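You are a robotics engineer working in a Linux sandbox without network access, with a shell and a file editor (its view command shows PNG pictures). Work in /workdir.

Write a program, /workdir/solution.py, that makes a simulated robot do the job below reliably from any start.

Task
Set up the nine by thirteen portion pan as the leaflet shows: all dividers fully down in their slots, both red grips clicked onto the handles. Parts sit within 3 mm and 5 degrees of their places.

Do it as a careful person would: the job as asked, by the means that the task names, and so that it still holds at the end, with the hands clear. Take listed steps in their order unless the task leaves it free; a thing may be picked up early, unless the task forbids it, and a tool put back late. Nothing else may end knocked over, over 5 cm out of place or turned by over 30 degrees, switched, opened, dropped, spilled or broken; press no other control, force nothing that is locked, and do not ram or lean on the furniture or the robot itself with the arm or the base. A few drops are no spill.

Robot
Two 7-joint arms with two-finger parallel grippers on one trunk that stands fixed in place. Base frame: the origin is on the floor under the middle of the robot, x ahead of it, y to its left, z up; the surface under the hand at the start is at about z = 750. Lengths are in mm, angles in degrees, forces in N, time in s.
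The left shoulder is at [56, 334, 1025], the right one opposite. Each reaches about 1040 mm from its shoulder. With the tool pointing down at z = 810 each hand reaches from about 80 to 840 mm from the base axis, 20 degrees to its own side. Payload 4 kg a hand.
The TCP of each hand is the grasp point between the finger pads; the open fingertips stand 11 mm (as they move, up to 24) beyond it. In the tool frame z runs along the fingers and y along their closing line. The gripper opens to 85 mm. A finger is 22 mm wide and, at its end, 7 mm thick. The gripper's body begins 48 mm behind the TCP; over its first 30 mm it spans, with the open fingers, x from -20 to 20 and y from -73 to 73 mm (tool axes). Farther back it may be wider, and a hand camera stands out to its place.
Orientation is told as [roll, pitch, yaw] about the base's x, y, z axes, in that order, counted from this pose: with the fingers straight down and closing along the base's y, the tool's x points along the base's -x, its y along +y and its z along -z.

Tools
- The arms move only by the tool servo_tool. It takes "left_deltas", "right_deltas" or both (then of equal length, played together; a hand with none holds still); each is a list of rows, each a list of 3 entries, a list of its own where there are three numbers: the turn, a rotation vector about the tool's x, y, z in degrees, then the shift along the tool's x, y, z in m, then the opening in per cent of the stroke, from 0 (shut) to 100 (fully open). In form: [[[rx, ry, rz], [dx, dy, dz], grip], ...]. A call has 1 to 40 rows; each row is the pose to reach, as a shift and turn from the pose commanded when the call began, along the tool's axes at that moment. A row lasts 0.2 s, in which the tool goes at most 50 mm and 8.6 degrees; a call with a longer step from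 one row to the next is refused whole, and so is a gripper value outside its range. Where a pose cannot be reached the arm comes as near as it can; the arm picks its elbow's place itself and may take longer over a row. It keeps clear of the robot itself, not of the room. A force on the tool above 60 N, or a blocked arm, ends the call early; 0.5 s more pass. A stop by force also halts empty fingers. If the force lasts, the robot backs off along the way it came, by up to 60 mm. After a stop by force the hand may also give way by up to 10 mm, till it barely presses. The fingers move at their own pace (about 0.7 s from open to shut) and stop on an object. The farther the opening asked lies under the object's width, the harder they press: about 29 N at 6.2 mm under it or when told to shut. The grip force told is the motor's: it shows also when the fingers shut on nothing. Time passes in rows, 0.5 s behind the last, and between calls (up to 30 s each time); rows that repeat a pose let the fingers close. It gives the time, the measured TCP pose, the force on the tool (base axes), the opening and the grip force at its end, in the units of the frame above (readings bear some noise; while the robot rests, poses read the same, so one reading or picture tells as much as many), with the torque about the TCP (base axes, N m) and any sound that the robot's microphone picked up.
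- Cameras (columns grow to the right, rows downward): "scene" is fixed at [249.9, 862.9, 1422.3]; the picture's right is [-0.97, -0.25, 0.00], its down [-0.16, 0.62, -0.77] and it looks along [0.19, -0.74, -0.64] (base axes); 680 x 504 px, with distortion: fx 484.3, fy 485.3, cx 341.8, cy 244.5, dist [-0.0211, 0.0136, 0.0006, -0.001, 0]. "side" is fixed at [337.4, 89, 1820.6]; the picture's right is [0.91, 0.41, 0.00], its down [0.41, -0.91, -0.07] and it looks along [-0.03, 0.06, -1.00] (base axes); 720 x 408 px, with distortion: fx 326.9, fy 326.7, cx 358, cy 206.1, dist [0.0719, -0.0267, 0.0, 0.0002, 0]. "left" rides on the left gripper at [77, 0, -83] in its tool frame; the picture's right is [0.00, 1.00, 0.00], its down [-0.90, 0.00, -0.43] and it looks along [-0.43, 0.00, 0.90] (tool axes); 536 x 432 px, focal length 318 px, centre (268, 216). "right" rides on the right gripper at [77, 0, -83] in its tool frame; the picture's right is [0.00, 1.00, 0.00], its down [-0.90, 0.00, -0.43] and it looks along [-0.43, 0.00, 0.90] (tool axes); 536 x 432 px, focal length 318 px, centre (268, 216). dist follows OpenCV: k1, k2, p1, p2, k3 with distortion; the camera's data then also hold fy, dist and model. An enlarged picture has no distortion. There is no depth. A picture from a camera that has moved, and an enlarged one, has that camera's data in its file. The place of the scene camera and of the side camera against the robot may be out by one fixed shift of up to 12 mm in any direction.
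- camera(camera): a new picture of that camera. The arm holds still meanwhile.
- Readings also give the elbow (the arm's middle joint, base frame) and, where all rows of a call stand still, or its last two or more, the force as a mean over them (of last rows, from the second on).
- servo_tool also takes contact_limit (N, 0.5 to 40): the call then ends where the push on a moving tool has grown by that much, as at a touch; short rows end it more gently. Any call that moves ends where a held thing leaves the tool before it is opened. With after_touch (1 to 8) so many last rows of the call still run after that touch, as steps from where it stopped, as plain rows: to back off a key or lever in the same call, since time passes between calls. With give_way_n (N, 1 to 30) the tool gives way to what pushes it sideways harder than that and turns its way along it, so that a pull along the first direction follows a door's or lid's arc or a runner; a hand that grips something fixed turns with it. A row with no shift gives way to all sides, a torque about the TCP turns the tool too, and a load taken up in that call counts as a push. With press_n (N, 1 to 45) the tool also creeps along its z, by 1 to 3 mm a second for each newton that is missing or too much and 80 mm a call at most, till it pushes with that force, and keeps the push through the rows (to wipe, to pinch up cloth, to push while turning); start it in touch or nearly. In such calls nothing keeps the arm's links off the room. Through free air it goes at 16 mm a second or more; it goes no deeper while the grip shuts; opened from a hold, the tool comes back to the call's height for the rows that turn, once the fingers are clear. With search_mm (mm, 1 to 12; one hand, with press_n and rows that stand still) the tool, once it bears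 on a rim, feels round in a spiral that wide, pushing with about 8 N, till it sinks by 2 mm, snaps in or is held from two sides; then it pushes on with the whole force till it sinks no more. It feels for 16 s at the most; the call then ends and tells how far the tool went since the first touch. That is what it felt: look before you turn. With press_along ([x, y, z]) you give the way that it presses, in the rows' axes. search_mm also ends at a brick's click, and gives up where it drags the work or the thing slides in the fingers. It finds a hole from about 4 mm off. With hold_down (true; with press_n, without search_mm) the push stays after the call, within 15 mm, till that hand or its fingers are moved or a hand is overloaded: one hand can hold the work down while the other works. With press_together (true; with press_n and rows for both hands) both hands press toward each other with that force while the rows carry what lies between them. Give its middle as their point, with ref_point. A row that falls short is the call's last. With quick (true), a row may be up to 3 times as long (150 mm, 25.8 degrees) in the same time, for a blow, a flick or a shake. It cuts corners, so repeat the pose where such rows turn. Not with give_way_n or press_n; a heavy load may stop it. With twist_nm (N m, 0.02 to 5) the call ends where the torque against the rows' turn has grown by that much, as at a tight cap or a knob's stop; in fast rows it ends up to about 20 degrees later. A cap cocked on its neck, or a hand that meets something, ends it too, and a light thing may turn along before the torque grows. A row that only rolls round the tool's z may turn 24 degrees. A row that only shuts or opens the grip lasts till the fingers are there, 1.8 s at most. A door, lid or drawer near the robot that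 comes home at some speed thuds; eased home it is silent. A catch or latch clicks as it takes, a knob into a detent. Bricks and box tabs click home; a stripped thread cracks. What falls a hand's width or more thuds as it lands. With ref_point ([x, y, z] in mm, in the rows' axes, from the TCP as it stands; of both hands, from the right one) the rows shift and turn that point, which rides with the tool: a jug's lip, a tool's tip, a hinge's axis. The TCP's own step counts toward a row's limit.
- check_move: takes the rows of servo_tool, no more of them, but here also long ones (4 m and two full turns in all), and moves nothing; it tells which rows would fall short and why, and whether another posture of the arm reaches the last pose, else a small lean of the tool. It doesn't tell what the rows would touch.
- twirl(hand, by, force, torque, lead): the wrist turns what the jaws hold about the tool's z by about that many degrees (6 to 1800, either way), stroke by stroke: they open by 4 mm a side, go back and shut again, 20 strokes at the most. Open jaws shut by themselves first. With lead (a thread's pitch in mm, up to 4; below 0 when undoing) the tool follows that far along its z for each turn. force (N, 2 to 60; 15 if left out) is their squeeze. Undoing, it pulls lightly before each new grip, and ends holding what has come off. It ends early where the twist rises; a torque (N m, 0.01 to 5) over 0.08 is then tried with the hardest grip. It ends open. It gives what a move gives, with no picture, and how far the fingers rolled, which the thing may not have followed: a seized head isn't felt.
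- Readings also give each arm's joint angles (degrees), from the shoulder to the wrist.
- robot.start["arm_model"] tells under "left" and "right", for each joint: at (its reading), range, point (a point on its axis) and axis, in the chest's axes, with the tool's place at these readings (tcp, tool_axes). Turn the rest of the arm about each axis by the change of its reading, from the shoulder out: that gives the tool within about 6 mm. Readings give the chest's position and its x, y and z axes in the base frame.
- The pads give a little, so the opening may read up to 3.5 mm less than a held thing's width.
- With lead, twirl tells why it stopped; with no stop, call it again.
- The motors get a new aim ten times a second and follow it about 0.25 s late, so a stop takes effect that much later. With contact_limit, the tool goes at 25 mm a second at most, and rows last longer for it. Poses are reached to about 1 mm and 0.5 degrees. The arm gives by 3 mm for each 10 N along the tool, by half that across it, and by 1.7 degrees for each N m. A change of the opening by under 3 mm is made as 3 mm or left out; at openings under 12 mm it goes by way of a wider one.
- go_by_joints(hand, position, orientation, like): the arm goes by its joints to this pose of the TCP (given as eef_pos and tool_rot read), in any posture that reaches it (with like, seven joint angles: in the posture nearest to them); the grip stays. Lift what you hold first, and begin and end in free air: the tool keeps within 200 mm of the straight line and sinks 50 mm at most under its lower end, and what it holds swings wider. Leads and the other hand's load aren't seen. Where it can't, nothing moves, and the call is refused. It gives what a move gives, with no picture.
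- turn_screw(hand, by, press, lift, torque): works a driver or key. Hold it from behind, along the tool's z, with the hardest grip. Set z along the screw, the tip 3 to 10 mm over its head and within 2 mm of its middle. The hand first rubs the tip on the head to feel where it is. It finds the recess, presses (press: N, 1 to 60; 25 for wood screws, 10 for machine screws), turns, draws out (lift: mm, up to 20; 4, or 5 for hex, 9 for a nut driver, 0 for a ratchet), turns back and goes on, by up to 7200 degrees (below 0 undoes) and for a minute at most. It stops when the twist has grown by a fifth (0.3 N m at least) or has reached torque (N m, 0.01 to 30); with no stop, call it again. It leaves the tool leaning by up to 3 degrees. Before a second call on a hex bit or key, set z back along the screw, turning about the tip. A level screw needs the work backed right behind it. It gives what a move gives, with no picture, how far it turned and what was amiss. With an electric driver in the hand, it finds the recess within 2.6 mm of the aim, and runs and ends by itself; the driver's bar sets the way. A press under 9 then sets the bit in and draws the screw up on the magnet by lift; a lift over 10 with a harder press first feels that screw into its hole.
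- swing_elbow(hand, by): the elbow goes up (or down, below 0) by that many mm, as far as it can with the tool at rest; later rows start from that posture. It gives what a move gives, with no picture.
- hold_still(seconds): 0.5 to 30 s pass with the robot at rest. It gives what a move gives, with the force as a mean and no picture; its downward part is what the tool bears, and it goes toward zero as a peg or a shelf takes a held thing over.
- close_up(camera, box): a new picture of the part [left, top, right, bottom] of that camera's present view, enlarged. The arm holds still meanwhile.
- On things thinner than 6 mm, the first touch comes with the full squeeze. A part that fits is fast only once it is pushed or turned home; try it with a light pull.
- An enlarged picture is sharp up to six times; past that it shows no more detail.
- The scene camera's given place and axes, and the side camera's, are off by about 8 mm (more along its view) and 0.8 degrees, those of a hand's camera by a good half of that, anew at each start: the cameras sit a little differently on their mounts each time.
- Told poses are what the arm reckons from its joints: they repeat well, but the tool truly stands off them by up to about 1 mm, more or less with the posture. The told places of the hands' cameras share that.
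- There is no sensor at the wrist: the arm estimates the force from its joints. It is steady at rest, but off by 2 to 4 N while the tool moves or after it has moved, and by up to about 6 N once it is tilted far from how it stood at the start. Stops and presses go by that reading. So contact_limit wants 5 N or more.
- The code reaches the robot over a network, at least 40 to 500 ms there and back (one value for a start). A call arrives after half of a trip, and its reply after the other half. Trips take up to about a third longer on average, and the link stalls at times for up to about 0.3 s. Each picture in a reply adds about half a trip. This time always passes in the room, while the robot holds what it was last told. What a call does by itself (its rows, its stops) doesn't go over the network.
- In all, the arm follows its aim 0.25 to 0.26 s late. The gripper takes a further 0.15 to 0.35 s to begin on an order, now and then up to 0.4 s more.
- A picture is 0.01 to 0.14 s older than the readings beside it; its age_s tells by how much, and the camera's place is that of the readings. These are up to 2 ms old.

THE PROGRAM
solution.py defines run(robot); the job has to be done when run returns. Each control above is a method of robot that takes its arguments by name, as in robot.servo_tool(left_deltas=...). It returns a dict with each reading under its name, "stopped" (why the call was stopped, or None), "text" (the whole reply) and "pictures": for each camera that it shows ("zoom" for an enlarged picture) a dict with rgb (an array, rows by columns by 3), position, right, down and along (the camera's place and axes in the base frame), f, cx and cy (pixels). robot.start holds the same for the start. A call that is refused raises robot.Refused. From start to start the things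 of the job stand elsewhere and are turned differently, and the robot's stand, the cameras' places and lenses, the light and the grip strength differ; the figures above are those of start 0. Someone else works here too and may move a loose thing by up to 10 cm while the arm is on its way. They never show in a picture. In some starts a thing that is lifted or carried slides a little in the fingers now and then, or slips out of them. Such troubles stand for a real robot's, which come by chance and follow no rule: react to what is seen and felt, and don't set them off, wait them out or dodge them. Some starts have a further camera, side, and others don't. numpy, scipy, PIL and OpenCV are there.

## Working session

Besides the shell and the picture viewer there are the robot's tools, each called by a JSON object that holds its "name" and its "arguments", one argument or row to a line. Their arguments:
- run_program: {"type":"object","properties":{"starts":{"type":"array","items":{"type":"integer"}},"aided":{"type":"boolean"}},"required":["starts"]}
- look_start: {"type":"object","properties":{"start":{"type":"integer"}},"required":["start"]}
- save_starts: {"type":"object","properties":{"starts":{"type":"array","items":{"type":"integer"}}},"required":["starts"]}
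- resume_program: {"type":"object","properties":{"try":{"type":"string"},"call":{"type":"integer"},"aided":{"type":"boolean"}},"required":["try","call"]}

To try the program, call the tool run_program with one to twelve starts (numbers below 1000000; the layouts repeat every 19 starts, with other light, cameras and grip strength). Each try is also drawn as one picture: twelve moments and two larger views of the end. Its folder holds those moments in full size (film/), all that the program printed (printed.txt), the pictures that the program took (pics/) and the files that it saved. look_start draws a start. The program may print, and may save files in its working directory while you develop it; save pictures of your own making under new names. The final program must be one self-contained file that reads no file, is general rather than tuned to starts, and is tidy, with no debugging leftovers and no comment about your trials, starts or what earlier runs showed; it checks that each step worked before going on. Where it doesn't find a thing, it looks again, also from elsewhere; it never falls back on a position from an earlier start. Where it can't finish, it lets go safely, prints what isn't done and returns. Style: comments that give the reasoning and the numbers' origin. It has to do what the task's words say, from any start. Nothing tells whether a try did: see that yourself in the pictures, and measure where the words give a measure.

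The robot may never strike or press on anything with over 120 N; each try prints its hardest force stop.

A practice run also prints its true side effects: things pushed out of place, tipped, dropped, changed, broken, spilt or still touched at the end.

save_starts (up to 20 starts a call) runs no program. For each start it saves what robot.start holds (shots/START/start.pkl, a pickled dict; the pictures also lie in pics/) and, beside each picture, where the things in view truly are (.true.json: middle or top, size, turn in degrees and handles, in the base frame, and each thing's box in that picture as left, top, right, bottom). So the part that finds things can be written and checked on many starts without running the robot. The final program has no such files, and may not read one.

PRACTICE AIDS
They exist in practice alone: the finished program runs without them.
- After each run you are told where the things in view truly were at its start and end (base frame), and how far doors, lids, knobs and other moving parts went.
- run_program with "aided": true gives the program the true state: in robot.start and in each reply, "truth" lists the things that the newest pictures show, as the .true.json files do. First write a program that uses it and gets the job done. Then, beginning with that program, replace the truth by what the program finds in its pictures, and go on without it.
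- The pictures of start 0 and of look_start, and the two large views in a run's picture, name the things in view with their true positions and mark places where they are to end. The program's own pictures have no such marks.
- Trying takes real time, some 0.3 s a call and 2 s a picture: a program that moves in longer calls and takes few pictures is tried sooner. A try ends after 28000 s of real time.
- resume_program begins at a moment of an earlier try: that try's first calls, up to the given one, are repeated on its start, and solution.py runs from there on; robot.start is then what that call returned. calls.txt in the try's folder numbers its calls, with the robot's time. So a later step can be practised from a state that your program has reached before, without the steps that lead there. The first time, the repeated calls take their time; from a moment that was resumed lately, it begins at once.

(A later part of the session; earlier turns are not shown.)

```bash
cd /workdir && sed -n 1,360p src/g_job.py
```

```text
# ---------------------------------------------------------------- the job

CARRY = 75.0    # a divider over its seat: the lower edge clears the rim by 25 mm
ENTRY = 54.0    # the lower edge is 4 mm over the rim
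ENGAGED = 35.0  # the ends are 7 mm down between the ribs
TRIES = 12      # for each part
# Matches of an outline: an upright divider mirrors the wood and reaches 0.5, one that lies 0.55 or more.
FAINT, PLAIN = 0.44, 0.54


class Job:
    """What is known of the scene, and the steps of the work."""

    def __init__(self, robot):
        self.link = Link(robot)
        self.left, self.right = self.hands = Hand(self.link, "left"), Hand(self.link, "right")
        self.left.other, self.right.other = self.right, self.left
        self.pan = None
        self.racked = {LONG: [], SHORT: []}  # poses, nearest to the pan first
        self.racks = {}                      # blocks of each rack
        self.loose = []                      # poses of the grips that are still to be fitted
        self.done = []                       # kind and slot of what is in place
        self.lost = None                     # the last known pose of a part that has been moved, but is not in place
        self.tried = []                      # tool poses of grasps that failed on the present part
        self.drags = []                      # shifts that were meant to free it
        self.misfit = False                  # that part stands at its place, but has failed the check
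        self.clicks = 0                      # clicks heard before it was last taken

    def blocks(self):
        """The boxes of the racks, and of the parts whose places are known."""
        parts = [(kind, self.pan @ slot) for kind, slot in self.done] + [(GRIP, pose) for pose in self.loose]
        parts += [(kind, pose) for kind, poses in self.racked.items() for pose in poses]
        return sum(self.racks.values(), []) + [put(pose, kind.corners) for kind, pose in parts]

    def count(self, kind):
        """How many parts of this kind are in place."""
        return sum(done is kind for done, _ in self.done)

    def open_slots(self, kind):
        return [slot for slot in kind.slots if not any(slot is filled for _, filled in self.done)]

    def ground(self, floor=BOARD_Z):
        return Ground(self.pan, self.blocks(), floor)

    @property
    def holder(self):
        return next((hand for hand in self.hands if hand.load), None)

    # ---- looking

    def look(self, hand, position, yaw=180, lean=0):
        """A picture from about that place; the camera comes nearer to the shoulder if it must."""
        pose = eye_pose(np.array(position, float), yaw, lean)
        reach = hand.to_wrist(pose)
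        hand.travel(shifted(pose, -unit(reach) * max(0, norm(reach) - SPAN[1])), opening=STROKE, rest=1)
        return hand.picture().hide(hand.other)

    def nearer_hand(self, point, handy=None):
        """The hand on that side; near the middle, the one that is at work anyway."""
        if handy and abs(point[1]) < 130:
            return handy
        return self.left if point[1] > 0 else self.right

    def find_pan(self, hand):
        for position in ([540, 80, 1300], [460, 250, 1300], [460, -100, 1300], [660, 80, 1300]):
            pan = search_pan(self.look(hand, position))
            if pan is not None:
                return pan
        raise Trouble("the pan was not found")

    def survey(self):
        """Finds the pan, calibrates both hand cameras on its rim, and finds racks and grips."""
        # From the start the hands may stand close together, so the outer one leaves first.
        for hand in sorted(self.hands, key=lambda h: -h.side * h.aim[1, 3]):
            hand.unwind()
        self.pan = self.find_pan(self.left)
        for hand in self.hands:
            # Turning about the vertical shows the mount's shift, moving sideways its roll.
            s = hand.side
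            places = (([20, 130 * s, 380], 180, 0), ([50, 40 * s, 300], 180, 15), ([-20, -90 * s, 380], 180, 0),
                      ([-30, 20 * s, 370], 135 * s, 0), ([-30, 0, 350], 90 * s, 0))
            views = [self.look(hand, self.pan[:3, 3] + place, yaw, lean) for place, yaw, lean in places]
            pan = calibrate(hand, views, self.pan)
            print(hand.name, "lens", hand.lens, pan[:2, 3], bearing(pan[:3, 0]))  # DEV
            if hand is self.left:
                self.pan = pan
            else:
                hand.offset = (self.pan - pan)[:3, 3]
                hand.aim = shifted(hand.aim, hand.offset)
        self.look_at_rack(SHORT)
        self.look_for_grips(self.right)
        self.look_at_rack(LONG)

    def check_pan(self, hand):
        """Measures the pan anew from above, for it may have been moved."""
        for _ in range(3):
            view = self.look(hand, put(self.pan, [-30, 30 * hand.side, 380]))
            pan = fit_pan(view, self.pan)
            if pan is not None:
                print("pan moved", (inv(self.pan) @ pan)[:2, 3], round(bearing((inv(self.pan) @ pan)[:3, 0]), 2))  # DEV
                self.pan = pan
                return view
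            self.pan = self.find_pan(hand)
        raise Trouble("the pan's rim could not be measured")

    def look_at_rack(self, kind):
        """Finds the dividers of this kind that stand in their rack."""
        side, stray = 1 if kind is LONG else -1, self.lost is not None
        count = len(kind.slots) - self.count(kind) - stray
        places = [put(self.pan, [x, y * side, 0]) for x, y in ((-80, 310), (-80, 400), (40, 330), (-80, -310))]
        if self.racked[kind]:
            places.insert(0, np.mean(self.racked[kind], 0)[:3, 3])
        poses = []
        for place in places:
            view = self.look(self.nearer_hand(place), [place[0] - 10, place[1], RACK_TOP + 330])
            found = [refine(kind, pose, [view], UPRIGHT_SPREAD, 5)[0] for pose in standing(view, kind, self.pan)]
            poses = max(poses, found, key=len)
            if len(poses) >= count or stray:
                break
        print("RACK", kind.name, len(poses), "of", count)  # DEV
        if stray:
            # They are taken from the pan's side, so the stray one is the nearest; it may also hide another.
            poses = poses[len(poses) - count:] if len(poses) >= count else self.racked[kind]
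        self.racked[kind] = poses
        if poses:
            last = poses[-1]
            self.racks[kind] = rack_blocks(kind, last if put(inv(last), self.pan[:3, 3])[1] > 0 else last @ HALF_TURN)

    def look_for_grips(self, hand):
        """Finds the grips that are not on a handle yet, from right to left."""
        fitted = [put(self.pan, slot[:3, 3]) for kind, slot in self.done if kind is GRIP]
        self.loose = []
        for x, y in ((-120, 0), (-120, 220), (-120, -220), (0, 0)):
            place = put(self.pan, [x, y, 420])
            for pose in red_places(self.look(self.nearer_hand(place, hand), place, lean=10), self.pan):
                known = fitted + [other[:3, 3] for other in self.loose]
                if len(known) < 2 and all(norm((pose[:3, 3] - place)[:2]) > 30 for place in known):
                    self.loose.append(pose)
            if len(self.loose) + len(fitted) == 2:
                break
        self.loose.sort(key=lambda pose: pose[1, 3])

    def views_of(self, hand, kind, rough, wishes):
        """Pictures of a part at about this pose, from about the wished directions."""
        views = []
        for pose in viewpoints(hand, rough[:3, 3], 270 if kind is GRIP else 370, wishes, self.ground()):
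            if hand.visit(pose):
                view = hand.close_up(put(rough, kind.corners * [1.6, 3, 3])) if kind is GRIP else hand.picture()
                views.append(view.hide(hand.other))
        if len(views) < 2:
            raise Trouble(f"the {hand.name} camera can't get near the {kind.name}")
        return views

    def locate(self, hand, kind, rough):
        """The pose of a part that lies in any way at about this pose, and how well it fits the pictures."""
        hand = self.nearer_hand(rough[:3, 3], hand)
        along, across = level([0, 0, 0], bearing(rough[:3, 0]))[:3, :2].T
        if kind is GRIP:
            part, score = seek_grip(self.views_of(hand, kind, rough, [UP, UP + along, UP - along]), rough[:3, 3])
        else:
            wishes = [UP] + [UP + 0.6 * way for way in (across, -across, along, -along)]
            views = self.views_of(hand, kind, rough, wishes)
            known = pan_blocks(self.pan) + handle_blocks(self.pan) + self.blocks()
            # One that stands in its slot is tried first: its top edge and its neighbour's look like one that lies.
            part, score = refine(kind, self.pan @ self.open_slots(kind)[0],
                                 [view.without_edges(known) for view in views], UPRIGHT_SPREAD, 5)
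            part, score = (part, 1.0) if score > FAINT - 0.06 else seek_divider(kind, views, rough, known)
        print("SEEN", kind.name, put(inv(self.pan), part[:3, 3]), "x", part[:3, 0], "z", part[:3, 2], round(score, 2), truth_near(kind, part))  # DEV
        return part, score

    def find_stray(self, hand, kind):
        """Looks for a divider that is not in its rack: where it was last, and then all over the board."""
        places = [self.pan @ level([x, y, 0], 45) for x, y in ((-40, 0), (-80, 260), (-80, -260), (-200, 0))]
        best = (None, (FAINT + PLAIN) / 2)
        for place in [self.lost] * (self.lost is not None) + places:
            # It is measured well only near the middle of the pictures.
            for _ in range(3):
                rough = level([*place[:2, 3], BOARD_Z + 35], bearing(place[:3, 0]))
                place, score = self.locate(hand, kind, rough)
                off, upright = gap(place, rough)[0], abs(place[2, 2]) > 0.8
                if off < 110 and score > (FAINT if off < 60 and upright else PLAIN):
                    return place
                best = max(best, (place, score), key=lambda fit: fit[1])
                if off < 110 or score < PLAIN:
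                    break
        if best[0] is None:
            raise Trouble(f"the {kind.name} was not found")
        return best[0]

    def find(self, hand, kind):
        """The pose of the part that comes next."""
        if kind is GRIP:
            self.look_for_grips(hand)
            if self.loose:
                # The handles are fitted from right to left, too; but a lost grip comes first.
                k = 0 if self.lost is None else np.argmin([gap(pose, self.lost)[0] for pose in self.loose])
                part, score = self.locate(hand, kind, self.loose.pop(k))
                if score > FAINT:
                    return part
            raise Trouble("the grip was not found")
        self.look_at_rack(kind)
        if self.lost is None and self.racked[kind]:
            return self.racked[kind].pop(0)
        self.look_for_grips(hand)
        self.lost = self.find_stray(hand, kind)
        return self.lost

    # ---- taking

    def fetch(self, kind, slot):
        """Finds the next part and takes it; returns the hand that has it, or None if it has fallen into place."""
        seat = self.pan @ slot
        # The hand that is likely to take it does the looking.
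        expected = (self.loose if kind is GRIP else self.racked[kind]) if self.lost is None else []
        grasp = expected and choose_grasp(self.hands, kind, expected[0], seat, Ground(self.pan, []))
        hand = grasp.hand if grasp else self.nearer_hand((seat if self.lost is None else self.lost)[:3, 3])
        for _ in range(7):
            self.check_pan(hand)
            part, seat = self.find(hand, kind), self.pan @ slot
            if lies_in(kind, part, seat) and not self.misfit:
                return None
            ground = self.ground(min(BOARD_Z, put(part, kind.corners)[:, 2].min() + 3))
            grasp = choose_grasp(self.hands, kind, part, seat, ground, self.tried)
            if grasp is None:
                if kind is GRIP or not self.drags or not self.clear_lane(part):
                    self.drag(kind, part, ground)
                continue
            if grasp.hand is not hand:
                # Each hand goes by its own camera, for the two arms' readings differ a little.
                hand = grasp.hand
                self.check_pan(hand)
            self.pick_up(grasp, kind, part, ground)
            if not (grasp.hold.shallow and part[2, 3] < BOARD_Z + RIM_TOP / 2):
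                return hand
            # The tips' corners may lose it if it is turned; on the pan the fingers can reach round it.
            self.put_down(hand)
        raise Trouble(f"the {kind.name} can't be got into the open")

    def pick_up(self, grasp, kind, part, ground):
        """Takes the part and lifts it clear; a stray one gently, as it may be caught."""
        hand = grasp.hand
        hold = grasp.hold  # DEV
        print("PICK", kind.name, hand.name, part[:3, 3], dict(roll=hold.roll, along=hold.along, lean=hold.lean, depth=hold.depth, skew=round(grasp.skew)))  # DEV
        stray = self.lost is not None
        self.take(grasp, kind, part)
        self.misfit, self.clicks = False, self.link.clicks
        stops = [shifted(hand.aim, shift) for shift in way_out(hand, ground)]
        stops.append(hand.raised((stops or [hand.aim])[-1]))
        if not hand.move(*stops, step=15, rest=1, **({"contact_limit": 20} if stray else {})):
            self.lost = hand.pose @ hand.held
            self.tried.append(part @ grasp.pose)
            self.release(hand, -50 * hand.aim[:3, 2])
            raise Trouble(f"the {kind.name} is caught under something")

    def drag(self, kind, part, ground):
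        """Presses on a part that leaves no room for the fingers, and draws it into the open."""
        hand, tool, width, shift = choose_drag(self.hands, kind, part, ground, self.drags)
        print("DRAG", hand.name, put(inv(part), tool[:3, 3]), width, shift)  # DEV
        self.lost = part
        self.drags.append(shift)
        hand.travel(shifted(tool, UP * 60), opening=width, rest=2)
        hand.go(shifted(tool, UP * 20), step=15)
        # The pads hold better on the part than the part does on wood.
        if not hand.move(shifted(tool, -UP * 20), step=2, contact_limit=6):
            hand.move(press_n=10, rest=3)
            # Arm and fingers bend by some millimetres before the part moves.
            hand.move(shifted(hand.aim, shift + unit(shift) * (3 + width / 6)), step=5, rest=1, press_n=10)
            self.lost = shifted(part, shift)
        hand.go(shifted(hand.aim, UP * 60), step=20)

    def clear_lane(self, divider):
        """Lays a grip aside that is in line with a stray divider, as that can only be drawn out lengthwise."""
        lane = level(divider[:3, 3], bearing(divider[:3, 0]))
        for grip in self.loose:
            # Half a grip, half the divider and a finger make 80 mm.
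            if abs(put(inv(lane), grip[:3, 3])[1]) < 95:
                print("CLEAR LANE", put(inv(self.pan), grip[:3, 3]))  # DEV
                self.lost = grip
                if self.fetch(GRIP, GRIP.slots[0]):
                    self.put_down(self.holder, [block(lane, [0, 0, 0], [500, 100, 80])])
                self.lost, self.drags = divider, []
                return True
        return False

    def last_look(self, hand, kind, hold, part):
        """Corrects the part's pose across the fingers, and makes sure that it is still there."""
        if kind is GRIP:
            view = hand.close_up(put(part, kind.corners * 1.4)).hide(hand.other)
            # One picture tells where it is across the line of sight, and how it is turned about it.
            sight = np.abs(hold.pose[:3, 2])
            seen, share = fit_grip(part, [view], np.r_[2 - 1.95 * sight, 0.05 + 2 * sight])
            there = share > 0.4 and gap(seen, part)[0] < 8
            print("last look", (inv(part) @ seen)[:3, 3], round(share, 2))  # DEV
        else:
            view = hand.picture().hide(hand.other)
            spread = [1, 0.1, 1, 0.1, 0.3, 0.05] if hold.pinch else [0.1, 1, 0.1, 0.1, 0.05, 0.3]
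            seen, score = refine(kind, part, [view], np.array(spread))
            there = max(score, match(kind, seen[None], [view], kind.lengthwise)[0]) > 0.3
            print("last look", (inv(part) @ seen)[:3, 3], round(score, 2), match(kind, seen[None], [view], kind.lengthwise))  # DEV
        # In the other hand it is felt to be there, while much of it may be out of sight.
        if not (there or hand.other.load):
            raise Trouble(f"the {kind.name} is no longer where it was")
        return seen if there else part

    def take(self, grasp, kind, part):
        """Closes the fingers on the part."""
        hand, hold = grasp.hand, grasp.hold
        self.tried.append(part @ grasp.pose)
        hand.travel(backed(part @ grasp.pose, 90 if hand.other.load else 55), opening=grasp.opening, rest=2)
        part = self.last_look(hand, kind, hold, part)
        goal = backed(part @ grasp.pose, -6 * hold.shallow)
        hand.go(backed(goal, hold.depth + 20), step=15)
        free = hand.move(goal, step=2 if hold.pinch else 5, contact_limit=7)
        short = gap(goal, hand.pose)[0]
        if not free and short > (hold.depth + 7 if hold.pinch else 0.4 * hold.depth):
            hand.go(backed(hand.aim, 50), step=15)
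            raise Trouble(f"the fingers met something on their way to the {kind.name}")
        # The tips come forward as they shut: on a surface they have to ride along it.
        riding = {"press_n": 10, "rest": 4} if hold.shallow or (hold.pinch and not free) else {}
        if riding:
            hand.move(**riding)
        hand.move(opening=hold.closed, **riding)
        self.lost = part
        if not (hold.width + hold.closed) / 2 < hand.width < hold.width + 3 + 0.4 * abs(grasp.skew):
            hand.move(opening=grasp.opening)
            hand.go(backed(hand.aim, 50), step=15)
            raise Trouble(f"the fingers missed the {kind.name}")
        self.tried.pop()
        hand.load, hand.hold = kind, hold
        hand.held = inv(hand.pose) @ part if hold.pinch else inv(backed(hold.pose, short))

    def release(self, hand, way):
        """Opens the fingers and draws them away by this vector."""
        opening = hand.hold.opening + 4 * hand.hold.pinch
        hand.load = None
        hand.move(opening=opening)
        start = hand.aim
        if not hand.move(shifted(start, way), step=15) and gap(start, hand.pose)[0] < 30:
            raise Trouble(f"the {hand.name} hand can't draw away")

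    def measure_grip(self, hand):
        """Measures how the grip sits in the fingers, which fix its two sides; returns how far it has pivoted."""
        guess = hand.pose @ hand.held
        closing = np.abs(hand.held[1, :3])
        view = hand.close_up(put(guess, GRIP.corners * 1.3))
        seen, share = fit_grip(guess, [view], np.r_[[4, 0.5, 0.5] * (1 - 0.6 * closing), 0.1 + 0.2 * closing],
                               squash=1 - closing * (1 - hand.width / hand.hold.width))
        print("in hand", (inv(guess) @ seen)[:3, 3], turn_vector((inv(guess) @ seen)[:3, :3]), round(share, 2), truth_near(GRIP, seen))  # DEV
        if share < 0.3:
            return 0.0
        hand.held = inv(hand.pose) @ seen
        return turn_vector((inv(guess) @ seen)[:3, :3])[1]

    def locate_held(self, holder, towards):
        """Measures the held part with the other hand's camera, which looks from about that direction."""
        kind = holder.load
        if kind is GRIP:
            self.measure_grip(holder)
```

```bash
cd /workdir && sed -n 360,700p src/g_job.py
```

```text
            self.measure_grip(holder)
        guess = holder.pose @ holder.held
        wishes = [towards + UP * 0.3, towards + UP + 0.7 * guess[:3, 0], towards + UP - 0.7 * guess[:3, 0], UP]
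        views = self.views_of(holder.other, kind, guess, wishes)
        if kind is GRIP:
            part, score = fit_grip(guess, views, np.array([3, 3, 3, 1, 3, 3]))
        else:
            # This also checks the side of the notches.
            fits = [fit_held(kind, holder.pose, guess @ frame(R=turn(X * roll)), views) for roll in (0, 180)]
            part, score = fits[int(fits[1][1] > fits[0][1] + 0.04)]
        print("HELD", (inv(guess) @ part)[:3, 3], turn_vector((inv(guess) @ part)[:3, :3]), round(score, 2), truth_near(kind, part))  # DEV
        if score < FAINT or gap(part, guess)[0] > 40:
            raise Trouble(f"the {kind.name} was not seen in the {holder.name} hand")
        holder.held = inv(holder.pose) @ part
        holder.hold = min((hold for hold in kind.holds if hold.width == holder.hold.width),
                          key=lambda hold: sum(gap(hold.pose, inv(holder.held))))
        return part

    def pass_on(self, giver, seat):
        """The other hand takes the part, with a hold that suits its seat if there is one."""
        taker, kind, ground = giver.other, giver.load, self.ground()
        taker.park()
        hold = next_hold(inv(giver.held), giver.width, seat_costs(taker, kind, seat, ground))[0]
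        if hold is None:
            others = {hold: [(abs(hold.along) + abs(hold.lean), None)] for hold in kind.holds if hold.depth > 10}
            hold = next_hold(inv(giver.held), giver.width, others)[0]
        if hold is None:
            raise Trouble(f"there is no room on the {kind.name} for the {taker.name} hand")
        giving, taking = meeting(giver, hold, ground)
        giver.travel(giving, step=30, swing=6, rest=1)
        part = self.locate_held(giver, -taking[:3, 2])
        if seat_costs(giver, kind, seat, ground, [giver.hold]):
            return giver  # seen in the open, it is the right way up after all
        grasp = choose_grasp([taker], kind, part, seat, ground, self.tried)
        if grasp is None:
            raise Trouble(f"the {kind.name} can't be taken from the {giver.name} hand")
        hold = grasp.hold  # DEV
        print("PASS", taker.name, dict(roll=hold.roll, along=hold.along, lean=hold.lean, depth=hold.depth, skew=round(grasp.skew)))  # DEV
        self.take(grasp, kind, part)
        self.release(giver, -60 * giver.aim[:3, 2])
        giver.park()
        return taker

    # ---- dividers

    def post_watcher(self, holder, plate):
        """Takes the other hand's camera to where it watches a divider: broadside, 35 degrees off the vertical.

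        From there the top edge is bright, and no other edge of the pan lines up with it.
        """
        watcher, options = holder.other, []
        for end, side, slant in itertools.product((np.eye(4), HALF_TURN), (-35, 35), both(0, 10, 20)):
            pose = plate @ end @ frame(UP * HALF_HEIGHT, turn(X * side) @ turn(Y * slant)) @ eye_pose(UP * 380, 180)
            crowded = max(0, 30 - watcher.room([pose]))
            options.append((watcher.strain(pose) + crowded + 0.3 * abs(slant) + 0.02 * gap(pose, watcher.aim)[1], pose))
        print("post cost", round(min(o[0] for o in options), 1))  # DEV
        if not any(watcher.visit(pose) for _, pose in sorted(options, key=lambda option: option[0])[:4]):
            raise Trouble(f"the {watcher.name} camera can't get near the divider")

    def watch(self, holder, **ranges):
        """Measures how the divider sits in the fingers, from an enlarged picture of each half."""
        kind, guess = holder.load, holder.pose @ holder.held
        halves = [grid((end * 25, end * (kind.half + 30)), [0], (-50, 35)) for end in (-1, 1)]
        views = [holder.other.close_up(put(guess, half)).hide(holder) for half in halves]
        plate, score = fit_in_plane(kind, guess, views, **ranges)
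        # The same pictures show the walls at its ends; measuring from them cancels the camera's errors.
        along, misses = guess[:3, 0], []
        for view in views:
            edges = RimEdges(view.without(put(plate, kind.corners)), self.pan, 8)
            ends = np.abs(edges.outward @ self.pan[:3, :3].T @ along) > 0.9
            if ends.sum() > 8:
                here, there = edges.misses(self.pan)[ends], edges.misses(shifted(self.pan, along))[ends]
                misses.append(np.median(here / (here - there)))
        # The fingers fix the divider's plane; it can only have slid within that.
        change = inv(guess) @ shifted(plate, -along * np.mean(misses or [0]))
        pivot = turn_vector(change[:3, :3])[1]
        print("watch", change[:3, 3], turn_vector(change[:3, :3]), round(score, 2), "rim", np.array(misses))  # DEV
        if not misses or np.abs(misses).max() > 4:
            raise Trouble("the pan is not where it was")
        if score < FAINT - 0.08:
            raise Trouble(f"the {kind.name} is not where it was in the fingers")
        holder.held = nudged(holder.held, np.r_[change[0, 3], 0, change[2, 3], 0, pivot, 0])

    def line_up(self, hand, plate):
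        """Brings the held divider to this pose, by what the other hand's camera sees."""
        self.watch(hand, slide=10, sink=12, pivot=8)
        hand.go(plate @ inv(hand.held), step=6, swing=1.5, rest=1)
        for _ in range(3):
            self.watch(hand, slide=4, sink=6, pivot=3)
            along, aside, up = ends_off(hand.load, hand.pose @ hand.held, plate).T
            print("entry error", along, aside, up)  # DEV
            # There is 1 mm of play at each end, and the slots' mouths take in a little more than that.
            if np.abs(along).max() < 0.6 and np.abs(aside).max() < 1.1 and np.ptp(up) < 2.5:
                return
            hand.trim()
            hand.go(plate @ inv(hand.held), step=2, swing=1, rest=1)

    def insert(self, hand, seat, doubtful):
        """Lowers the held divider into its slot; if it is doubtful how it is held, that is measured first."""
        def heights():
            return ends_off(kind, hand.pose @ hand.held, seat)[:, 2]

        kind, over = hand.load, shifted(seat, UP * CARRY)
        hand.travel(over @ inv(hand.held), step=30, swing=6, rest=1)
        if doubtful:
            hold = hand.hold
            self.locate_held(hand, -seat[:3, 1] * np.sign(seat[:3, 1] @ hand.other.to_wrist(hand.aim)))
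            if hand.hold.roll != hold.roll:
                raise Trouble("the divider is upside down")
            hand.go(over @ inv(hand.held), step=10, swing=3, rest=1)
        self.post_watcher(hand, shifted(seat, UP * ENTRY))
        along, aside = 0.0, np.zeros(2)
        for other_side in (1.2, -1.2, 0, 2.2, -2.2, 0, 0):
            yaw = np.degrees((aside[1] - aside[0]) / (2 * kind.half))
            self.line_up(hand, seat @ level([along, aside.mean(), ENTRY], yaw))
            hand.move(shifted(hand.aim, UP * (ENGAGED - ENTRY)), step=2, rest=1, contact_limit=7)
            # A caught end is seldom felt, for the divider pivots in the fingers; but it is seen to stay up.
            self.watch(hand, slide=4, sink=10, pivot=9)
            up = heights()
            caught = up > ENGAGED + 3.5
            print("CAUGHT" if caught.any() else "engaged", up, along, aside)  # DEV
            if not caught.any():
                break
            # On the rim (50, less the corner's 3 mm) it stands too far towards that end; on a rib (42), off to a side.
            along += 0.7 * np.sign(up[0] - up[1]) * (np.ptp(up) > 2)
            if up.max() < 45.5:
                aside[caught] = other_side
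            hand.go(shifted(hand.aim, UP * (CARRY - ENGAGED - 5)), step=8)
        else:
            raise Trouble("the divider does not enter its slot")
        # It slides down freely; the last millimetres go slowly, until it is felt to stand on the floor.
        hand.move(shifted(hand.aim, -UP * (heights().mean() - 5)), step=4, contact_limit=10)
        hand.move(shifted(hand.aim, -UP * (heights().mean() + 2.5)), step=1, contact_limit=8)
        print("seat", heights().mean())  # DEV
        if heights().mean() > 10:
            hand.go(shifted(hand.aim, UP * (CARRY - heights().mean())), step=8)
            raise Trouble("the divider sticks in its slot")
        self.release(hand, UP * 60)

    def press(self, kind, seat, along, force):
        """Presses on the part's top with shut fingers; returns how far above its place it is there."""
        options, ground = [], self.ground()
        # The fingers stand askew, or a divider's edge could wedge between them and be lifted.
        for hand, lean, yaw in itertools.product(self.hands, both(0, 8, 16, 24), both(30, 150)):
            R = pointing(yaw, lean)
            tool = seat @ frame([along, 0, kind.size[2]] + from_corner(R) - R[:, 2] * tip_length(0), R)
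            strain = hand.strain(np.array([tool, shifted(tool, UP * 90)])).max()
            cost = (5 * strain + 0.5 * abs(lean) + 0.1 * sum(gap(tool, hand.aim)) + 0.03 * abs(hand.roll(tool))
                    + ground.risk([shifted(tool, UP * 1.5)], [0]))
            options.append((cost, hand, tool))
        _, hand, tool = min(options, key=lambda option: option[0])
        hand.travel(shifted(tool, UP * 55), opening=0)
        if hand.move(shifted(tool, UP * 5), step=4, contact_limit=8) or force > 10:
            hand.move(shifted(hand.aim, -UP * (6 + 0.75 * force)), step=1, contact_limit=force)
        height = hand.pose[2, 3] - tool[2, 3]
        print("PRESS", hand.name, along, round(height, 1))  # DEV
        hand.go(shifted(hand.aim, UP * 50), step=25)
        return height

    # ---- grips

    def click_on(self, hand, seat):
        """Presses the held grip onto its handle."""
        hand.travel(shifted(seat, UP * 36) @ inv(hand.held), step=30, swing=6, rest=1)
        self.measure_grip(hand)
        for _ in range(3):
            hand.go(shifted(seat, UP * 15) @ inv(hand.held), step=5, swing=2, rest=1)
            self.measure_grip(hand)
            hand.trim()
            hand.go(shifted(seat, UP * 12) @ inv(hand.held), step=2, swing=1, rest=1)
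            # It snaps on at 15 to 24 N; a stretched arm gives by up to 0.7 mm for each of them.
            hand.move(shifted(hand.aim, -UP * 35), step=1, contact_limit=28)
            print("clicks", self.link.clicks - self.clicks, (hand.pose @ hand.held)[2, 3] - seat[2, 3])  # DEV
            pivot = self.measure_grip(hand)
            if self.link.clicks > self.clicks or abs(pivot) < 4:
                break
            # It has 2 mm of play between the handle's arms; an end that lands on one stays up.
            seat = shifted(seat, seat[:3, 0] * 2 * np.sign(pivot))
            hand.go(shifted(hand.aim, UP * 18), step=3)
        self.release(hand, UP * 60)

    # ---- one part

    def check_divider(self, kind, seat):
        """Feels whether the divider is down at both ends, and presses it home if it is not."""
        for force in (8, 20, 20):
            heights = [self.press(kind, seat, along, force) for along in both(kind.half - 27)]
            # Pressing, the fingers read up to 2.5 mm low; over an empty slot they sink by 6 mm or more.
            if max(heights) < 2:
                return min(heights) > -4.5
            # One that stands this high is caught or askew, and pressing would only wedge it.
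            if max(heights) > 18:
                break
        return False

    def check_grip(self, hand, seat):
        """Whether the grip is on its handle and has clicked; without the click it sits only 1 mm higher."""
        views = self.views_of(hand, GRIP, seat, [UP + seat[:3, 0], UP - seat[:3, 0]])
        part, share = fit_grip(seat, views, np.array([3, 3, 3, 0.3, 3, 3]))
        print("CHECK", (inv(seat) @ part)[:3, 3], turn_vector((inv(seat) @ part)[:3, :3]), round(share, 2), truth_near(GRIP, part))  # DEV
        for along in both(0, 25):
            if self.link.clicks == self.clicks and share > 0.3 and lies_in(GRIP, part, seat):
                self.press(GRIP, seat, along, 30)
        # Two slanting views may misjudge its height by 10 mm; the click tells the rest.
        return self.link.clicks > self.clicks and share > 0.3 and gap(part, seat)[0] < 15

    def place(self, kind, slot):
        """One try at putting the next part in this slot."""
        hand, doubtful = self.holder, self.holder is not None
        if doubtful:
            hand.park()
            self.check_pan(hand.other)
        else:
            hand = self.fetch(kind, slot)
        seat = self.pan @ slot
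        for _ in range(4):
            if self.holder is None:
                break
            ways = seat_costs(hand, kind, seat, self.ground(), [hand.hold]).get(hand.hold)
            if not ways:
                hand, doubtful = self.pass_on(hand, seat), False
                continue
            end = min(ways, key=lambda way: way[0] + 0.2 * gap(hand.pose @ hand.held, way[1])[1])[1]
            if kind is GRIP:
                self.click_on(hand, end)
            else:
                self.insert(hand, end, doubtful)
        if self.holder:
            raise Trouble(f"no hand got a hold on the {kind.name} that suits its place")
        self.lost = seat
        hand = hand or self.nearer_hand(seat[:3, 3])
        if not (self.check_grip(hand, seat) if kind is GRIP else self.check_divider(kind, seat)):
            self.misfit = True
            raise Trouble(f"the {kind.name} is not home in its place")

    def put_down(self, hand, keep_free=()):
        """Lays the held part down: a divider aslant over the pan, which it spans, and a grip before the pan."""
        ground, options = Ground(self.pan, [*self.blocks(), *keep_free]), []
        side = min((frame(R=turn(X * roll)) for roll in (0, 90, 180, 270)),
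                   key=lambda side: tilt((side @ inv(hand.held))[:3, 2]))
        # Square to the pan a divider could drop into a slot, and lengthwise between two others.
        for x, y, yaw in (grid([-175], span(-200, 200, 25), span(0, 345, 15)) if hand.load is GRIP
                          else grid([0], [0], both(15, 30, 150, 165))):
            part = self.pan @ level([x, y, 0], yaw) @ side
            tool = shifted(part, -UP * ground.over(put(part, hand.load.cloud)).min()) @ inv(hand.held)
            options.append((5 * hand.strain(tool) + tool[2, 3] + 0.05 * sum(gap(tool, hand.aim))
                            + min(ground.risk([tool], [hand.hold.opening]), 200), tool))
        tool = min(options, key=lambda option: option[0])[1]
        hand.travel(shifted(tool, UP * 30))
        hand.move(shifted(tool, -UP * 10), step=3, contact_limit=6)
        self.lost = hand.pose @ hand.held
        self.release(hand, UP * 60)

    def recover(self, trouble, kind, again):
        """Gets the hands clear after a failed try; a part that has failed again, or is not due, is laid down."""
        if isinstance(trouble, Dropped):
            hand = trouble.hand
            self.lost = hand.pose @ hand.held
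            hand.move(opening=hand.hold.opening)
            hand.move(backed(hand.aim, 30), shifted(backed(hand.aim, 30), UP * 40), step=20)
        if self.left.load and self.right.load:
            self.release(self.left, -60 * self.left.aim[:3, 2])
        if self.holder:
            self.holder.other.park()
            if again or self.holder.load is not kind:
                self.put_down(self.holder)

    def fill(self, kind, slot):
        """Puts a part in this slot, trying again after whatever goes wrong."""
        trouble, had_it = None, False
        for _ in range(TRIES):
            try:
                if trouble:
                    print(f"{trouble}; trying again")
                    again, had_it = had_it, self.holder is not None and not had_it
                    self.recover(trouble, kind, again)
                self.place(kind, slot)
            except Trouble as new:
                trouble = new
            except (ValueError, cv2.error):
                trouble = Trouble("the pictures gave nothing to measure")
                print(traceback.format_exc()); builtins.print(traceback.format_exc()[-500:])  # DEV
            else:
                self.done.append((kind, slot))
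                self.lost, self.tried, self.drags, self.misfit = None, [], [], False
                self.clicks = self.link.clicks
                return
        raise trouble

    def inspect(self, kind):
        """Looks at the dividers from both sides, where a raised end shows; returns the slots of the doubtful ones."""
        hand, across = self.nearer_hand(self.pan[:3, 3]), (self.pan @ kind.slots[0])[:3, 1]
        self.check_pan(hand)
        views = self.views_of(hand, kind, shifted(self.pan, UP * RIM_TOP), [UP + 0.6 * across, UP - 0.6 * across])
        # Slanting views may be off by some millimetres, so each is judged by the rim that it shows.
        pans = [self.pan if pan is None else pan for pan in (fit_pan(view, self.pan) for view in views)]
        return [slot for slot in kind.slots if looks_raised(kind, slot, views, pans)]

    def fill_all(self, kind):
        """Puts in all parts of this kind; a divider that seems to have risen since its check is done again."""
        for slot in kind.slots:
            self.fill(kind, slot)
        for slot in [] if kind is GRIP else self.inspect(kind):
            print(f"a {kind.name} looks raised; trying again")
            self.done = [entry for entry in self.done if entry[1] is not slot]
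            self.lost = self.pan @ slot
            self.fill(kind, slot)

    def leave(self):
        """Lays down what is still held, and takes the hands away."""
        for step in [lambda: self.holder and self.put_down(self.holder), self.left.park, self.right.park]:
            try:
                step()
            except Trouble as trouble:
                print(trouble)


def ends_off(kind, part, place):
    """How far each end of the part is from its end of the place: lengthwise, sideways and up."""
    ends = np.array([-X, X]) * kind.half
    return put(inv(place) @ part, ends) - ends


def lies_in(kind, part, seat):
    """Whether the part stands in its place or right over it, so that it only needs pressing down."""
    error, ends = inv(seat) @ part, ends_off(kind, part, seat)
    return abs(error[0, 3]) < 5 and np.abs(ends[:, 1]).max() < 3 and ends[:, 2].max() < 15 and error[2, 2] > 0.96


def run(robot):
    job = Job(robot)
    try:
        job.survey()
        for kind in (LONG, SHORT, GRIP):
            job.fill_all(kind)
        print("All nine dividers are down in their slots and both grips have clicked on.")
    except Trouble as trouble:
        missing = [f"{len(kind.slots) - job.count(kind)} x {kind.name}" for kind in (LONG, SHORT, GRIP)]
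        print(f"Stopped, as {trouble}. Not in place: {', '.join(missing)}.")
    job.leave()
```

```bash
cd /workdir && cat src/f_plan.py
```

```text
# ---------------------------------------------------------------- where there is room

def block(pose, middle, half):
    """The corners of a box, given in the pose's frame."""
    return put(pose, grid(*[(-v, v) for v in half]) + middle)


def pan_blocks(pan):
    """Floor, walls and the pairs of ribs that make the slots."""
    blocks = [block(pan, [0, 0, PAN_FLOOR / 2], [*RIM, PAN_FLOOR / 2])]
    for s in (-1, 1):
        blocks += [block(pan, [s * RIM[0], 0, RIM_TOP / 2], [1.5, RIM[1], RIM_TOP / 2]),
                   block(pan, [0, s * RIM[1], RIM_TOP / 2], [RIM[0], 1.5, RIM_TOP / 2])]
        blocks += [block(pan, [x, s * (RIM[1] - 4.5), 23], [4.5, 3.5, 23]) for x in LONG_AT]
        blocks += [block(pan, [s * (RIM[0] - 4.5), y, 23], [3.5, 4.5, 23]) for y in SHORT_AT]
    return blocks


def handle_blocks(pan):
    reach = (HANDLE_Y - RIM[1]) / 2
    return ([block(pan, [0, y, HANDLE_Z], [HANDLE_HALF + 3, 3, 3]) for y in both(HANDLE_Y)] +
            [block(pan, [x, y, HANDLE_Z], [3, reach, 3]) for x, y in grid(both(HANDLE_HALF), both(RIM[1] + reach))])


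def rack_blocks(kind, last):
    """The rack's 8 mm base and its two rows of posts, from the pose of its outermost divider.

    last's y axis points along the rack, towards the pan.
    """
    half = (len(kind.slots) - 1) * kind.pitch / 2
    return [block(last, [0, half, -27], [95, half + 15, 4])] + [
        block(last, [x, k * kind.pitch, -20], [6, 7, 11]) for x in both(85) for k in range(len(kind.slots))]


class Ground:
    """How high things stand, on a 1 mm grid in the pan's frame."""

    CORNER, SHAPE = np.array([-450, -650]), (900, 1300)

    def __init__(self, pan, blocks, floor=BOARD_Z):
        self.pan = pan
        # The leaflet leans back at 54 degrees, from 150 mm behind the pan's middle at the nearest.
        leaflet = np.clip(TABLE_Z + 1.37 * (np.arange(self.SHAPE[0]) + self.CORNER[0] - 150), floor, TABLE_Z + 265)
        self.solid = np.maximum(self.tops(pan_blocks(pan) + blocks), leaflet[:, None].astype(np.float32))
        self.height = np.maximum(self.solid, self.tops(handle_blocks(pan)))
        self.tight, self.wide = (cv2.dilate(self.height, np.ones((size, size), np.uint8)) for size in (5, 13))

    def tops(self, blocks):
        height = np.zeros(self.SHAPE, np.float32)
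        for corners in sorted(blocks, key=lambda corners: corners[:, 2].max()):
            cv2.fillConvexPoly(height, cv2.convexHull(self.cells(corners)[:, ::-1].copy()), corners[:, 2].max())
        return height

    def cells(self, points):
        cells = np.rint(put(inv(self.pan), points)[..., :2] - self.CORNER)
        return np.clip(cells, 0, np.array(self.SHAPE) - 1).astype(np.int32)

    def over(self, points, height=None):
        """How high the points are over what is under them."""
        cells = self.cells(points)
        return points[..., 2] - (self.height if height is None else height)[cells[..., 0], cells[..., 1]]

    def clashes(self, points):
        """How many of a part's points lie in something; under the handles there is room."""
        under = (points[..., 2] < BOARD_Z + HANDLE_Z - 6) & (self.over(points, self.solid) > -2.5)
        return ((self.over(points) < -2.5) & ~under).sum(-1)

    def bears(self, point):
        """Whether fingertips may press down here; past the board's edge they would tip a part off it."""
        return put(inv(self.pan), point)[0] > BOARD_FRONT + FINGER_HALF + 3

    def risk(self, poses, widths):
        """A cost for the gripper at these poses and openings: 0 with 6 mm to spare, inf with under 2."""
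        points = np.concatenate([put(T, gripper_skin(round(width))) for T, width in zip(poses, widths)])
        points = points[points[:, 2] < TABLE_Z + 270]
        if self.over(points, self.tight).min() < 0:
            return np.inf
        return 12.0 * (self.over(points, self.wide).min() < 0)


def apart(first, first_width, second, second_width):
    """The least distance between two grippers, as the second one comes in along its fingers."""
    skin = gripper_skin(round(second_width))
    points = np.concatenate([put(inv(first) @ backed(second, back), skin) for back in (0, 20, 45)])
    return gripper_tree(round(first_width)).query(points, distance_upper_bound=20)[0].min()


@functools.lru_cache(None)
def gripper_tree(width):
    return cKDTree(gripper_skin(width))


# ---------------------------------------------------------------- choosing a hold

HAND_OVER_COST = 100.0  # passing a part to the other hand comes after any fair direct way


def seat_costs(hand, kind, seat, ground, holds=None):
    """For each hold with which this hand can put the part in: a cost, and the seat (end for end or not)."""
    found = {}
    for hold, end in itertools.product(kind.holds if holds is None else holds, (seat, seat @ HALF_TURN)):
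        tool = end @ hold.pose
        if hold.roll == 0 and tilt(tool[:3, 2]) < 31:
            strain = hand.strain(np.array([tool, shifted(tool, UP * 80)])).max()
            if strain < 15:
                cost = (5 * strain + 0.03 * abs(hand.roll(tool)) + 0.3 * abs(hold.lean)
                        + 40 * (hold.along / kind.half) ** 2 + ground.risk([shifted(tool, UP * 1.5)], [hold.opening]))
                if cost < np.inf:
                    found.setdefault(hold, []).append((cost, end))
    return found


def next_hold(tool, width, finals):
    """The cheapest of the final holds that leaves room for a gripper at tool (in the part's frame), and its cost."""
    along = (tool[:3, 3] + tool[:3, 2] * 15)[0]
    costs = {hold: min(cost for cost, _ in ways) + 25 - hold.depth for hold, ways in finals.items()}
    for hold in sorted(costs, key=costs.get):
        if abs(hold.along - along) > 32 and apart(tool, width + 14, hold.pose, hold.opening + 6) > 9:
            return hold, costs[hold]
    return None, HAND_OVER_COST


class Grasp:
    """A hold, taken skew by some degrees about the part's length; the part rights itself in the fingers."""

    def __init__(self, hand, hold, skew):
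        self.hand, self.hold, self.skew = hand, hold, skew
        swing = frame(hold.middle) @ frame(R=turn(X * skew)) @ frame(-hold.middle)
        slant = abs(np.sin(np.radians(skew)))
        # A pinch has to reach down to the lower edge; other holds open wider instead.
        self.pose = backed(swing @ hold.pose, -HALF_HEIGHT * slant * hold.pinch)
        self.opening = hold.opening + hold.depth * slant * (not hold.pinch)


def upright_skew(part):
    """The skew that sets a tool upright."""
    return wrap(-np.degrees(np.arctan2(part[2, 1], part[2, 2])), 90)


def grasp_risk(grasp, tool, ground):
    """The risk of coming in and shutting; the tips of a shallow pinch are meant to touch down."""
    if grasp.hold.shallow and not ground.bears(put(tool, UP * tip_length(grasp.opening))):
        return np.inf
    low = backed(tool, 3) if grasp.hold.shallow else tool
    return ground.risk([low, low, backed(tool, 25), backed(tool, 60)], [grasp.hold.width] + [grasp.opening] * 3)


def choose_grasp(hands, kind, part, seat, ground, tried=()):
    """The easiest way to take the part, counting what it then takes to put it in; None if there is none."""
    finals = {hand: seat_costs(hand, kind, seat, ground) for hand in (hands[0], hands[0].other)}
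    giver = hands[0].other if hands[0].other.load else None
    spare = functools.lru_cache(None)(lambda hand, hold: next_hold(hold.pose, hold.width, finals[hand])[1])
    upright = upright_skew(part)
    skews = both(0, 15, 30, 45) + ([upright] if abs(upright) > 2 else [])
    options = []
    for hand, skew in itertools.product(hands, skews):
        grasps = [Grasp(hand, hold, skew) for hold in kind.holds
                  if not (hold.pinch and (giver or abs(skew) > 31)) and tilt((part @ hold.pose)[:3, 2]) < 125
                  and not (hold.shallow and abs(skew - upright) > 2)]  # both tips have to reach the board
        tools = part @ np.array([grasp.pose for grasp in grasps])
        strains = np.max([hand.strain(T) for T in (tools, backed(tools, 60), frame(UP * 70) @ tools)], 0)
        for grasp, tool, strain, slant in zip(grasps, tools, strains, tilt(tools[:, :3, 2])):
            if strain < 15 and slant < (100 if giver else 65):
                hold = grasp.hold
                cost = (5 * strain + 0.03 * abs(hand.roll(tool)) + 0.005 * slant ** 2 + 0.03 * skew ** 2
                        + (0.1 + 0.7 * hold.pinch + hold.shallow) * abs(hold.along) - hold.depth
                        + (1.5 * (35 - abs(hold.lean)) if hold.shallow else 0.2 * abs(hold.lean))
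                        + 0.03 * abs(tool[1, 3] - hand.shoulder[1])
                        + 25 * sum(gap(tool, before)[0] < 10 and gap(tool, before)[1] < 10 for before in tried))
                ways = [cost + 0.2 * gap(part, end)[1] for cost, end in finals[hand].get(hold, [])]
                options.append((cost + min(ways + [HAND_OVER_COST]), bool(ways), grasp, tool))
    best = (np.inf, None)
    for cost, final, grasp, tool in sorted(options, key=lambda option: option[0]):
        if cost > best[0]:
            break
        hand, hold = grasp.hand, grasp.hold
        cost += grasp_risk(grasp, tool, ground)
        if cost >= best[0] or not (apart(giver.pose, giver.width + 14, tool, grasp.opening) >= 6 if giver
                                   else hand.keeps_clear(tool)):
            continue
        if not final:
            cost += spare(hand.other, hold)
        best = min(best, (cost, grasp), key=lambda option: option[0])
    return best[1]


def way_out(hand, ground):
    """The shifts that bring the hand's part to where it can go straight up, as it may lie under a handle."""
    points, skin = put(hand.pose @ hand.held, hand.load.cloud), put(hand.pose, gripper_skin(round(hand.width)))

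    def cost(stops):
        way = path([frame()] + [frame(stop) for stop in stops + [stops[-1] + UP * 60]], 4, 1)
        shifts = np.array([T[:3, 3] for T in way])[:, None]
        knocks = (ground.over(skin[skin[:, 2] < RACK_TOP] + shifts) < -3).any()
        clashes = ground.clashes(points + shifts).max() - ground.clashes(points)
        return max(0, clashes) + 50 * knocks + 0.02 * norm(stops[-1])

    if cost([np.zeros(3)]) < 1:
        return []
    # The heights are those that clear the board, a rack's base and its posts.
    return min(([UP * height, UP * height + distance * slid(ground.pan, [0, 0, way])[:3, 0]]
                for height, distance, way in grid((3, 12, 27), (0, 15, 25, 40, 60), range(0, 360, 45))), key=cost)


def choose_drag(hands, kind, part, ground, earlier):
    """For a part that can't be taken: a hand, its pose and opening to press on it, and the shift into the open.

    The directions of the earlier shifts, which have not freed it, come last.
    """
    heading, points = level(part[:3, 3], bearing(part[:3, 0])), put(part, kind.cloud)
    # Off whatever props it up, it will lie on its nearest side.
    roll = 90 * np.round(np.degrees(np.arctan2(part[2, 1], part[2, 2])) / 90)
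    flat = heading @ frame(R=turn(X * roll))
    flat = shifted(flat, UP * (put(part, kind.corners)[:, 2].min() - put(flat, kind.corners)[:, 2].min()))
    grasps = [Grasp(None, hold, 0) for hold in kind.holds
              if abs(hold.lean) == 35 * hold.shallow and abs(hold.along) < 13 and hold.depth < 16]
    grasps = [grasp for grasp in grasps if tilt((flat @ grasp.pose)[:3, 2]) < 40]
    drags = []
    for way in range(0, 360, 10):
        for distance in span(4, 200, 4):
            shift = slid(heading, [0, 0, way])[:3, 0] * distance
            there = shifted(flat, shift)
            at_edge = put(inv(ground.pan), part[:3, 3] + shift)[0] < BOARD_FRONT + 30
            if at_edge or ground.clashes(points + shift) > ground.clashes(points) + 4:
                break
            usable = [] if ground.clashes(put(there, kind.cloud)) else grasps
            risk = min([grasp_risk(grasp, there @ grasp.pose, ground) for grasp in usable] + [100])
            # If no place within a straight line is open, a long drag at least gives a new outlook.
            repeats = sum(unit(shift) @ unit(before) > 0.8 for before in earlier)
            drags.append(((4 * risk + distance if risk < 100 else 700 - distance) + 150 * repeats, shift))
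            if risk == 0:
                break
    presses = []
    for hand, along, across, yaw, lean, width in itertools.product(
            hands, both(0, 0.15, 0.3, 0.5, 0.7), both(0, 0.45), (90, -90), both(0, 15), (30, 0)):
        tips = put(part, [along * kind.half, 0, across * kind.size[2]])
        R = heading[:3, :3] @ pointing(yaw, lean)
        tool = frame(tips + UP * (kind.size[1] + 3 + FINGER_HALF * abs(R[2, 0])) - R[:, 2] * tip_length(width), R)
        cost = (5 * hand.strain(tool) + 0.03 * abs(hand.roll(tool)) + 40 * abs(along) + 30 * abs(across) + abs(lean)
                + 0.5 * width + 0.03 * abs(tool[1, 3] - hand.shoulder[1]))
        if ground.bears(tips):
            presses.append((cost, hand, tool, width))
    presses = [press for press in sorted(presses, key=lambda press: press[0])
               if press[0] < 150 and ground.risk([press[2]], [press[3]]) < np.inf and press[1].keeps_clear(press[2])]
    for _, shift in sorted(drags, key=lambda drag: drag[0]):
        for _, hand, tool, width in presses:
            way = path([tool, shifted(tool, shift)], 8, 1)
            if (hand.strain(way[-1]) < 15 and ground.bears(put(way[-1], UP * tip_length(width)))
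                    and ground.risk(way, [width] * len(way)) < np.inf):
                return hand, tool, width, shift
    raise Trouble(f"the {kind.name} can't be taken where it lies")


def meeting(giver, hold, ground):
    """The giver's pose, low over the pan, in which the other hand can take the part with this hold."""
    taker, options = giver.other, []
    for x, y, yaw, roll in grid((-80, -30, 0), (-50, 0, 50), span(0, 330, 30), span(0, 345, 15)):
        part = ground.pan @ level([x, y, 0], yaw) @ frame(R=turn(X * roll))
        giving, taking = part @ inv(giver.held), part @ hold.pose
        slants = tilt(np.array([giving[:3, 2], taking[:3, 2]]))
        if slants.max() < 95:
            corners = np.r_[put(part, giver.load.corners), put(giving, HAND_CORNERS), put(taking, HAND_CORNERS)]
            lift = frame(UP * (CARRY_Z + 10 - corners[:, 2].min()))
            giving, taking = lift @ giving, lift @ taking
            cost = (5 * giver.strain(np.array([giving, backed(giving, 60)])).max()
                    + 5 * taker.strain(np.array([taking, backed(taking, 90)])).max()
                    + 0.005 * slants @ slants + 0.2 * abs(wrap(yaw, 180)) + 0.1 * abs(x)
                    + 0.05 * (gap(giving, giver.aim)[1] + abs(giver.roll(giving)) + abs(taker.roll(taking))))
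            options.append((cost, giving, taking))
    for cost, giving, taking in sorted(options, key=lambda option: option[0])[:40]:
        if (taker.room([backed(taking, 90)], giving) > 22 and ground.risk([giving, backed(taking, 90)], [60, 30]) == 0
                and giver.can_reach(giver.way_to(giving))):
            return giving, taking
    raise Trouble("the hands can't meet to pass the part")


def viewpoints(hand, target, distance, wishes, ground):
    """Tool poses from which the camera sees the target from about the wished directions, in a handy order."""
    # The target shows 10 degrees over the picture's middle, clear of the fingers.
    above, places = eye_pose(UP * distance, 0, 10), []
    theirs, radii = hand.other.balls()
    for slant, azimuth in [(0, 0)] + grid((15, 30, 42, 54), span(0, 340, 20)).tolist():
        swing = turn(turn(UP * azimuth) @ Y * slant)
        sight = target + np.outer(span(30, distance, 4), swing @ UP)
        hidden = ground.over(sight).min() < 0 or (norm(sight[:, None] - theirs[2:22]) - radii[2:22]).min() < 5
        poses = np.array([frame(target, swing @ turn(UP * spin)) @ above for spin in range(0, 360, 30)])
        leaning_back = (hand.to_elbow(poses)[:, :2] * unit(hand.to_wrist(poses)[:, :2])).sum(1) < 20
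        costs = (3 * hand.strain(poses) + 0.06 * np.abs(hand.roll(poses)) + 0.002 * tilt(poses[:, :3, 2]) ** 2
                 + 6 * leaning_back + 25 * hidden + 0.4 * np.maximum(0, 20 - hand.bend(poses)))
        for k in np.argsort(costs)[:5]:
            clear = ground.over(put(poses[k], HAND_CORNERS)).min() > 50
            if costs[k] < 60 and clear and (not hand.other.load or hand.room([poses[k]]) > 30):
                places.append((costs[k], swing @ UP, poses[k]))
                break
    chosen = []
    for wish in wishes:
        if places:
            _, direction, pose = min(places, key=lambda place: place[0] + np.degrees(norm(place[1] - unit(wish))))
            places = [place for place in places if np.degrees(norm(place[1] - direction)) > 18]
            chosen.append(pose)
    return min(itertools.permutations(chosen),
               key=lambda order: sum(gap(a, b)[1] for a, b in zip((hand.aim,) + order, order)))
```

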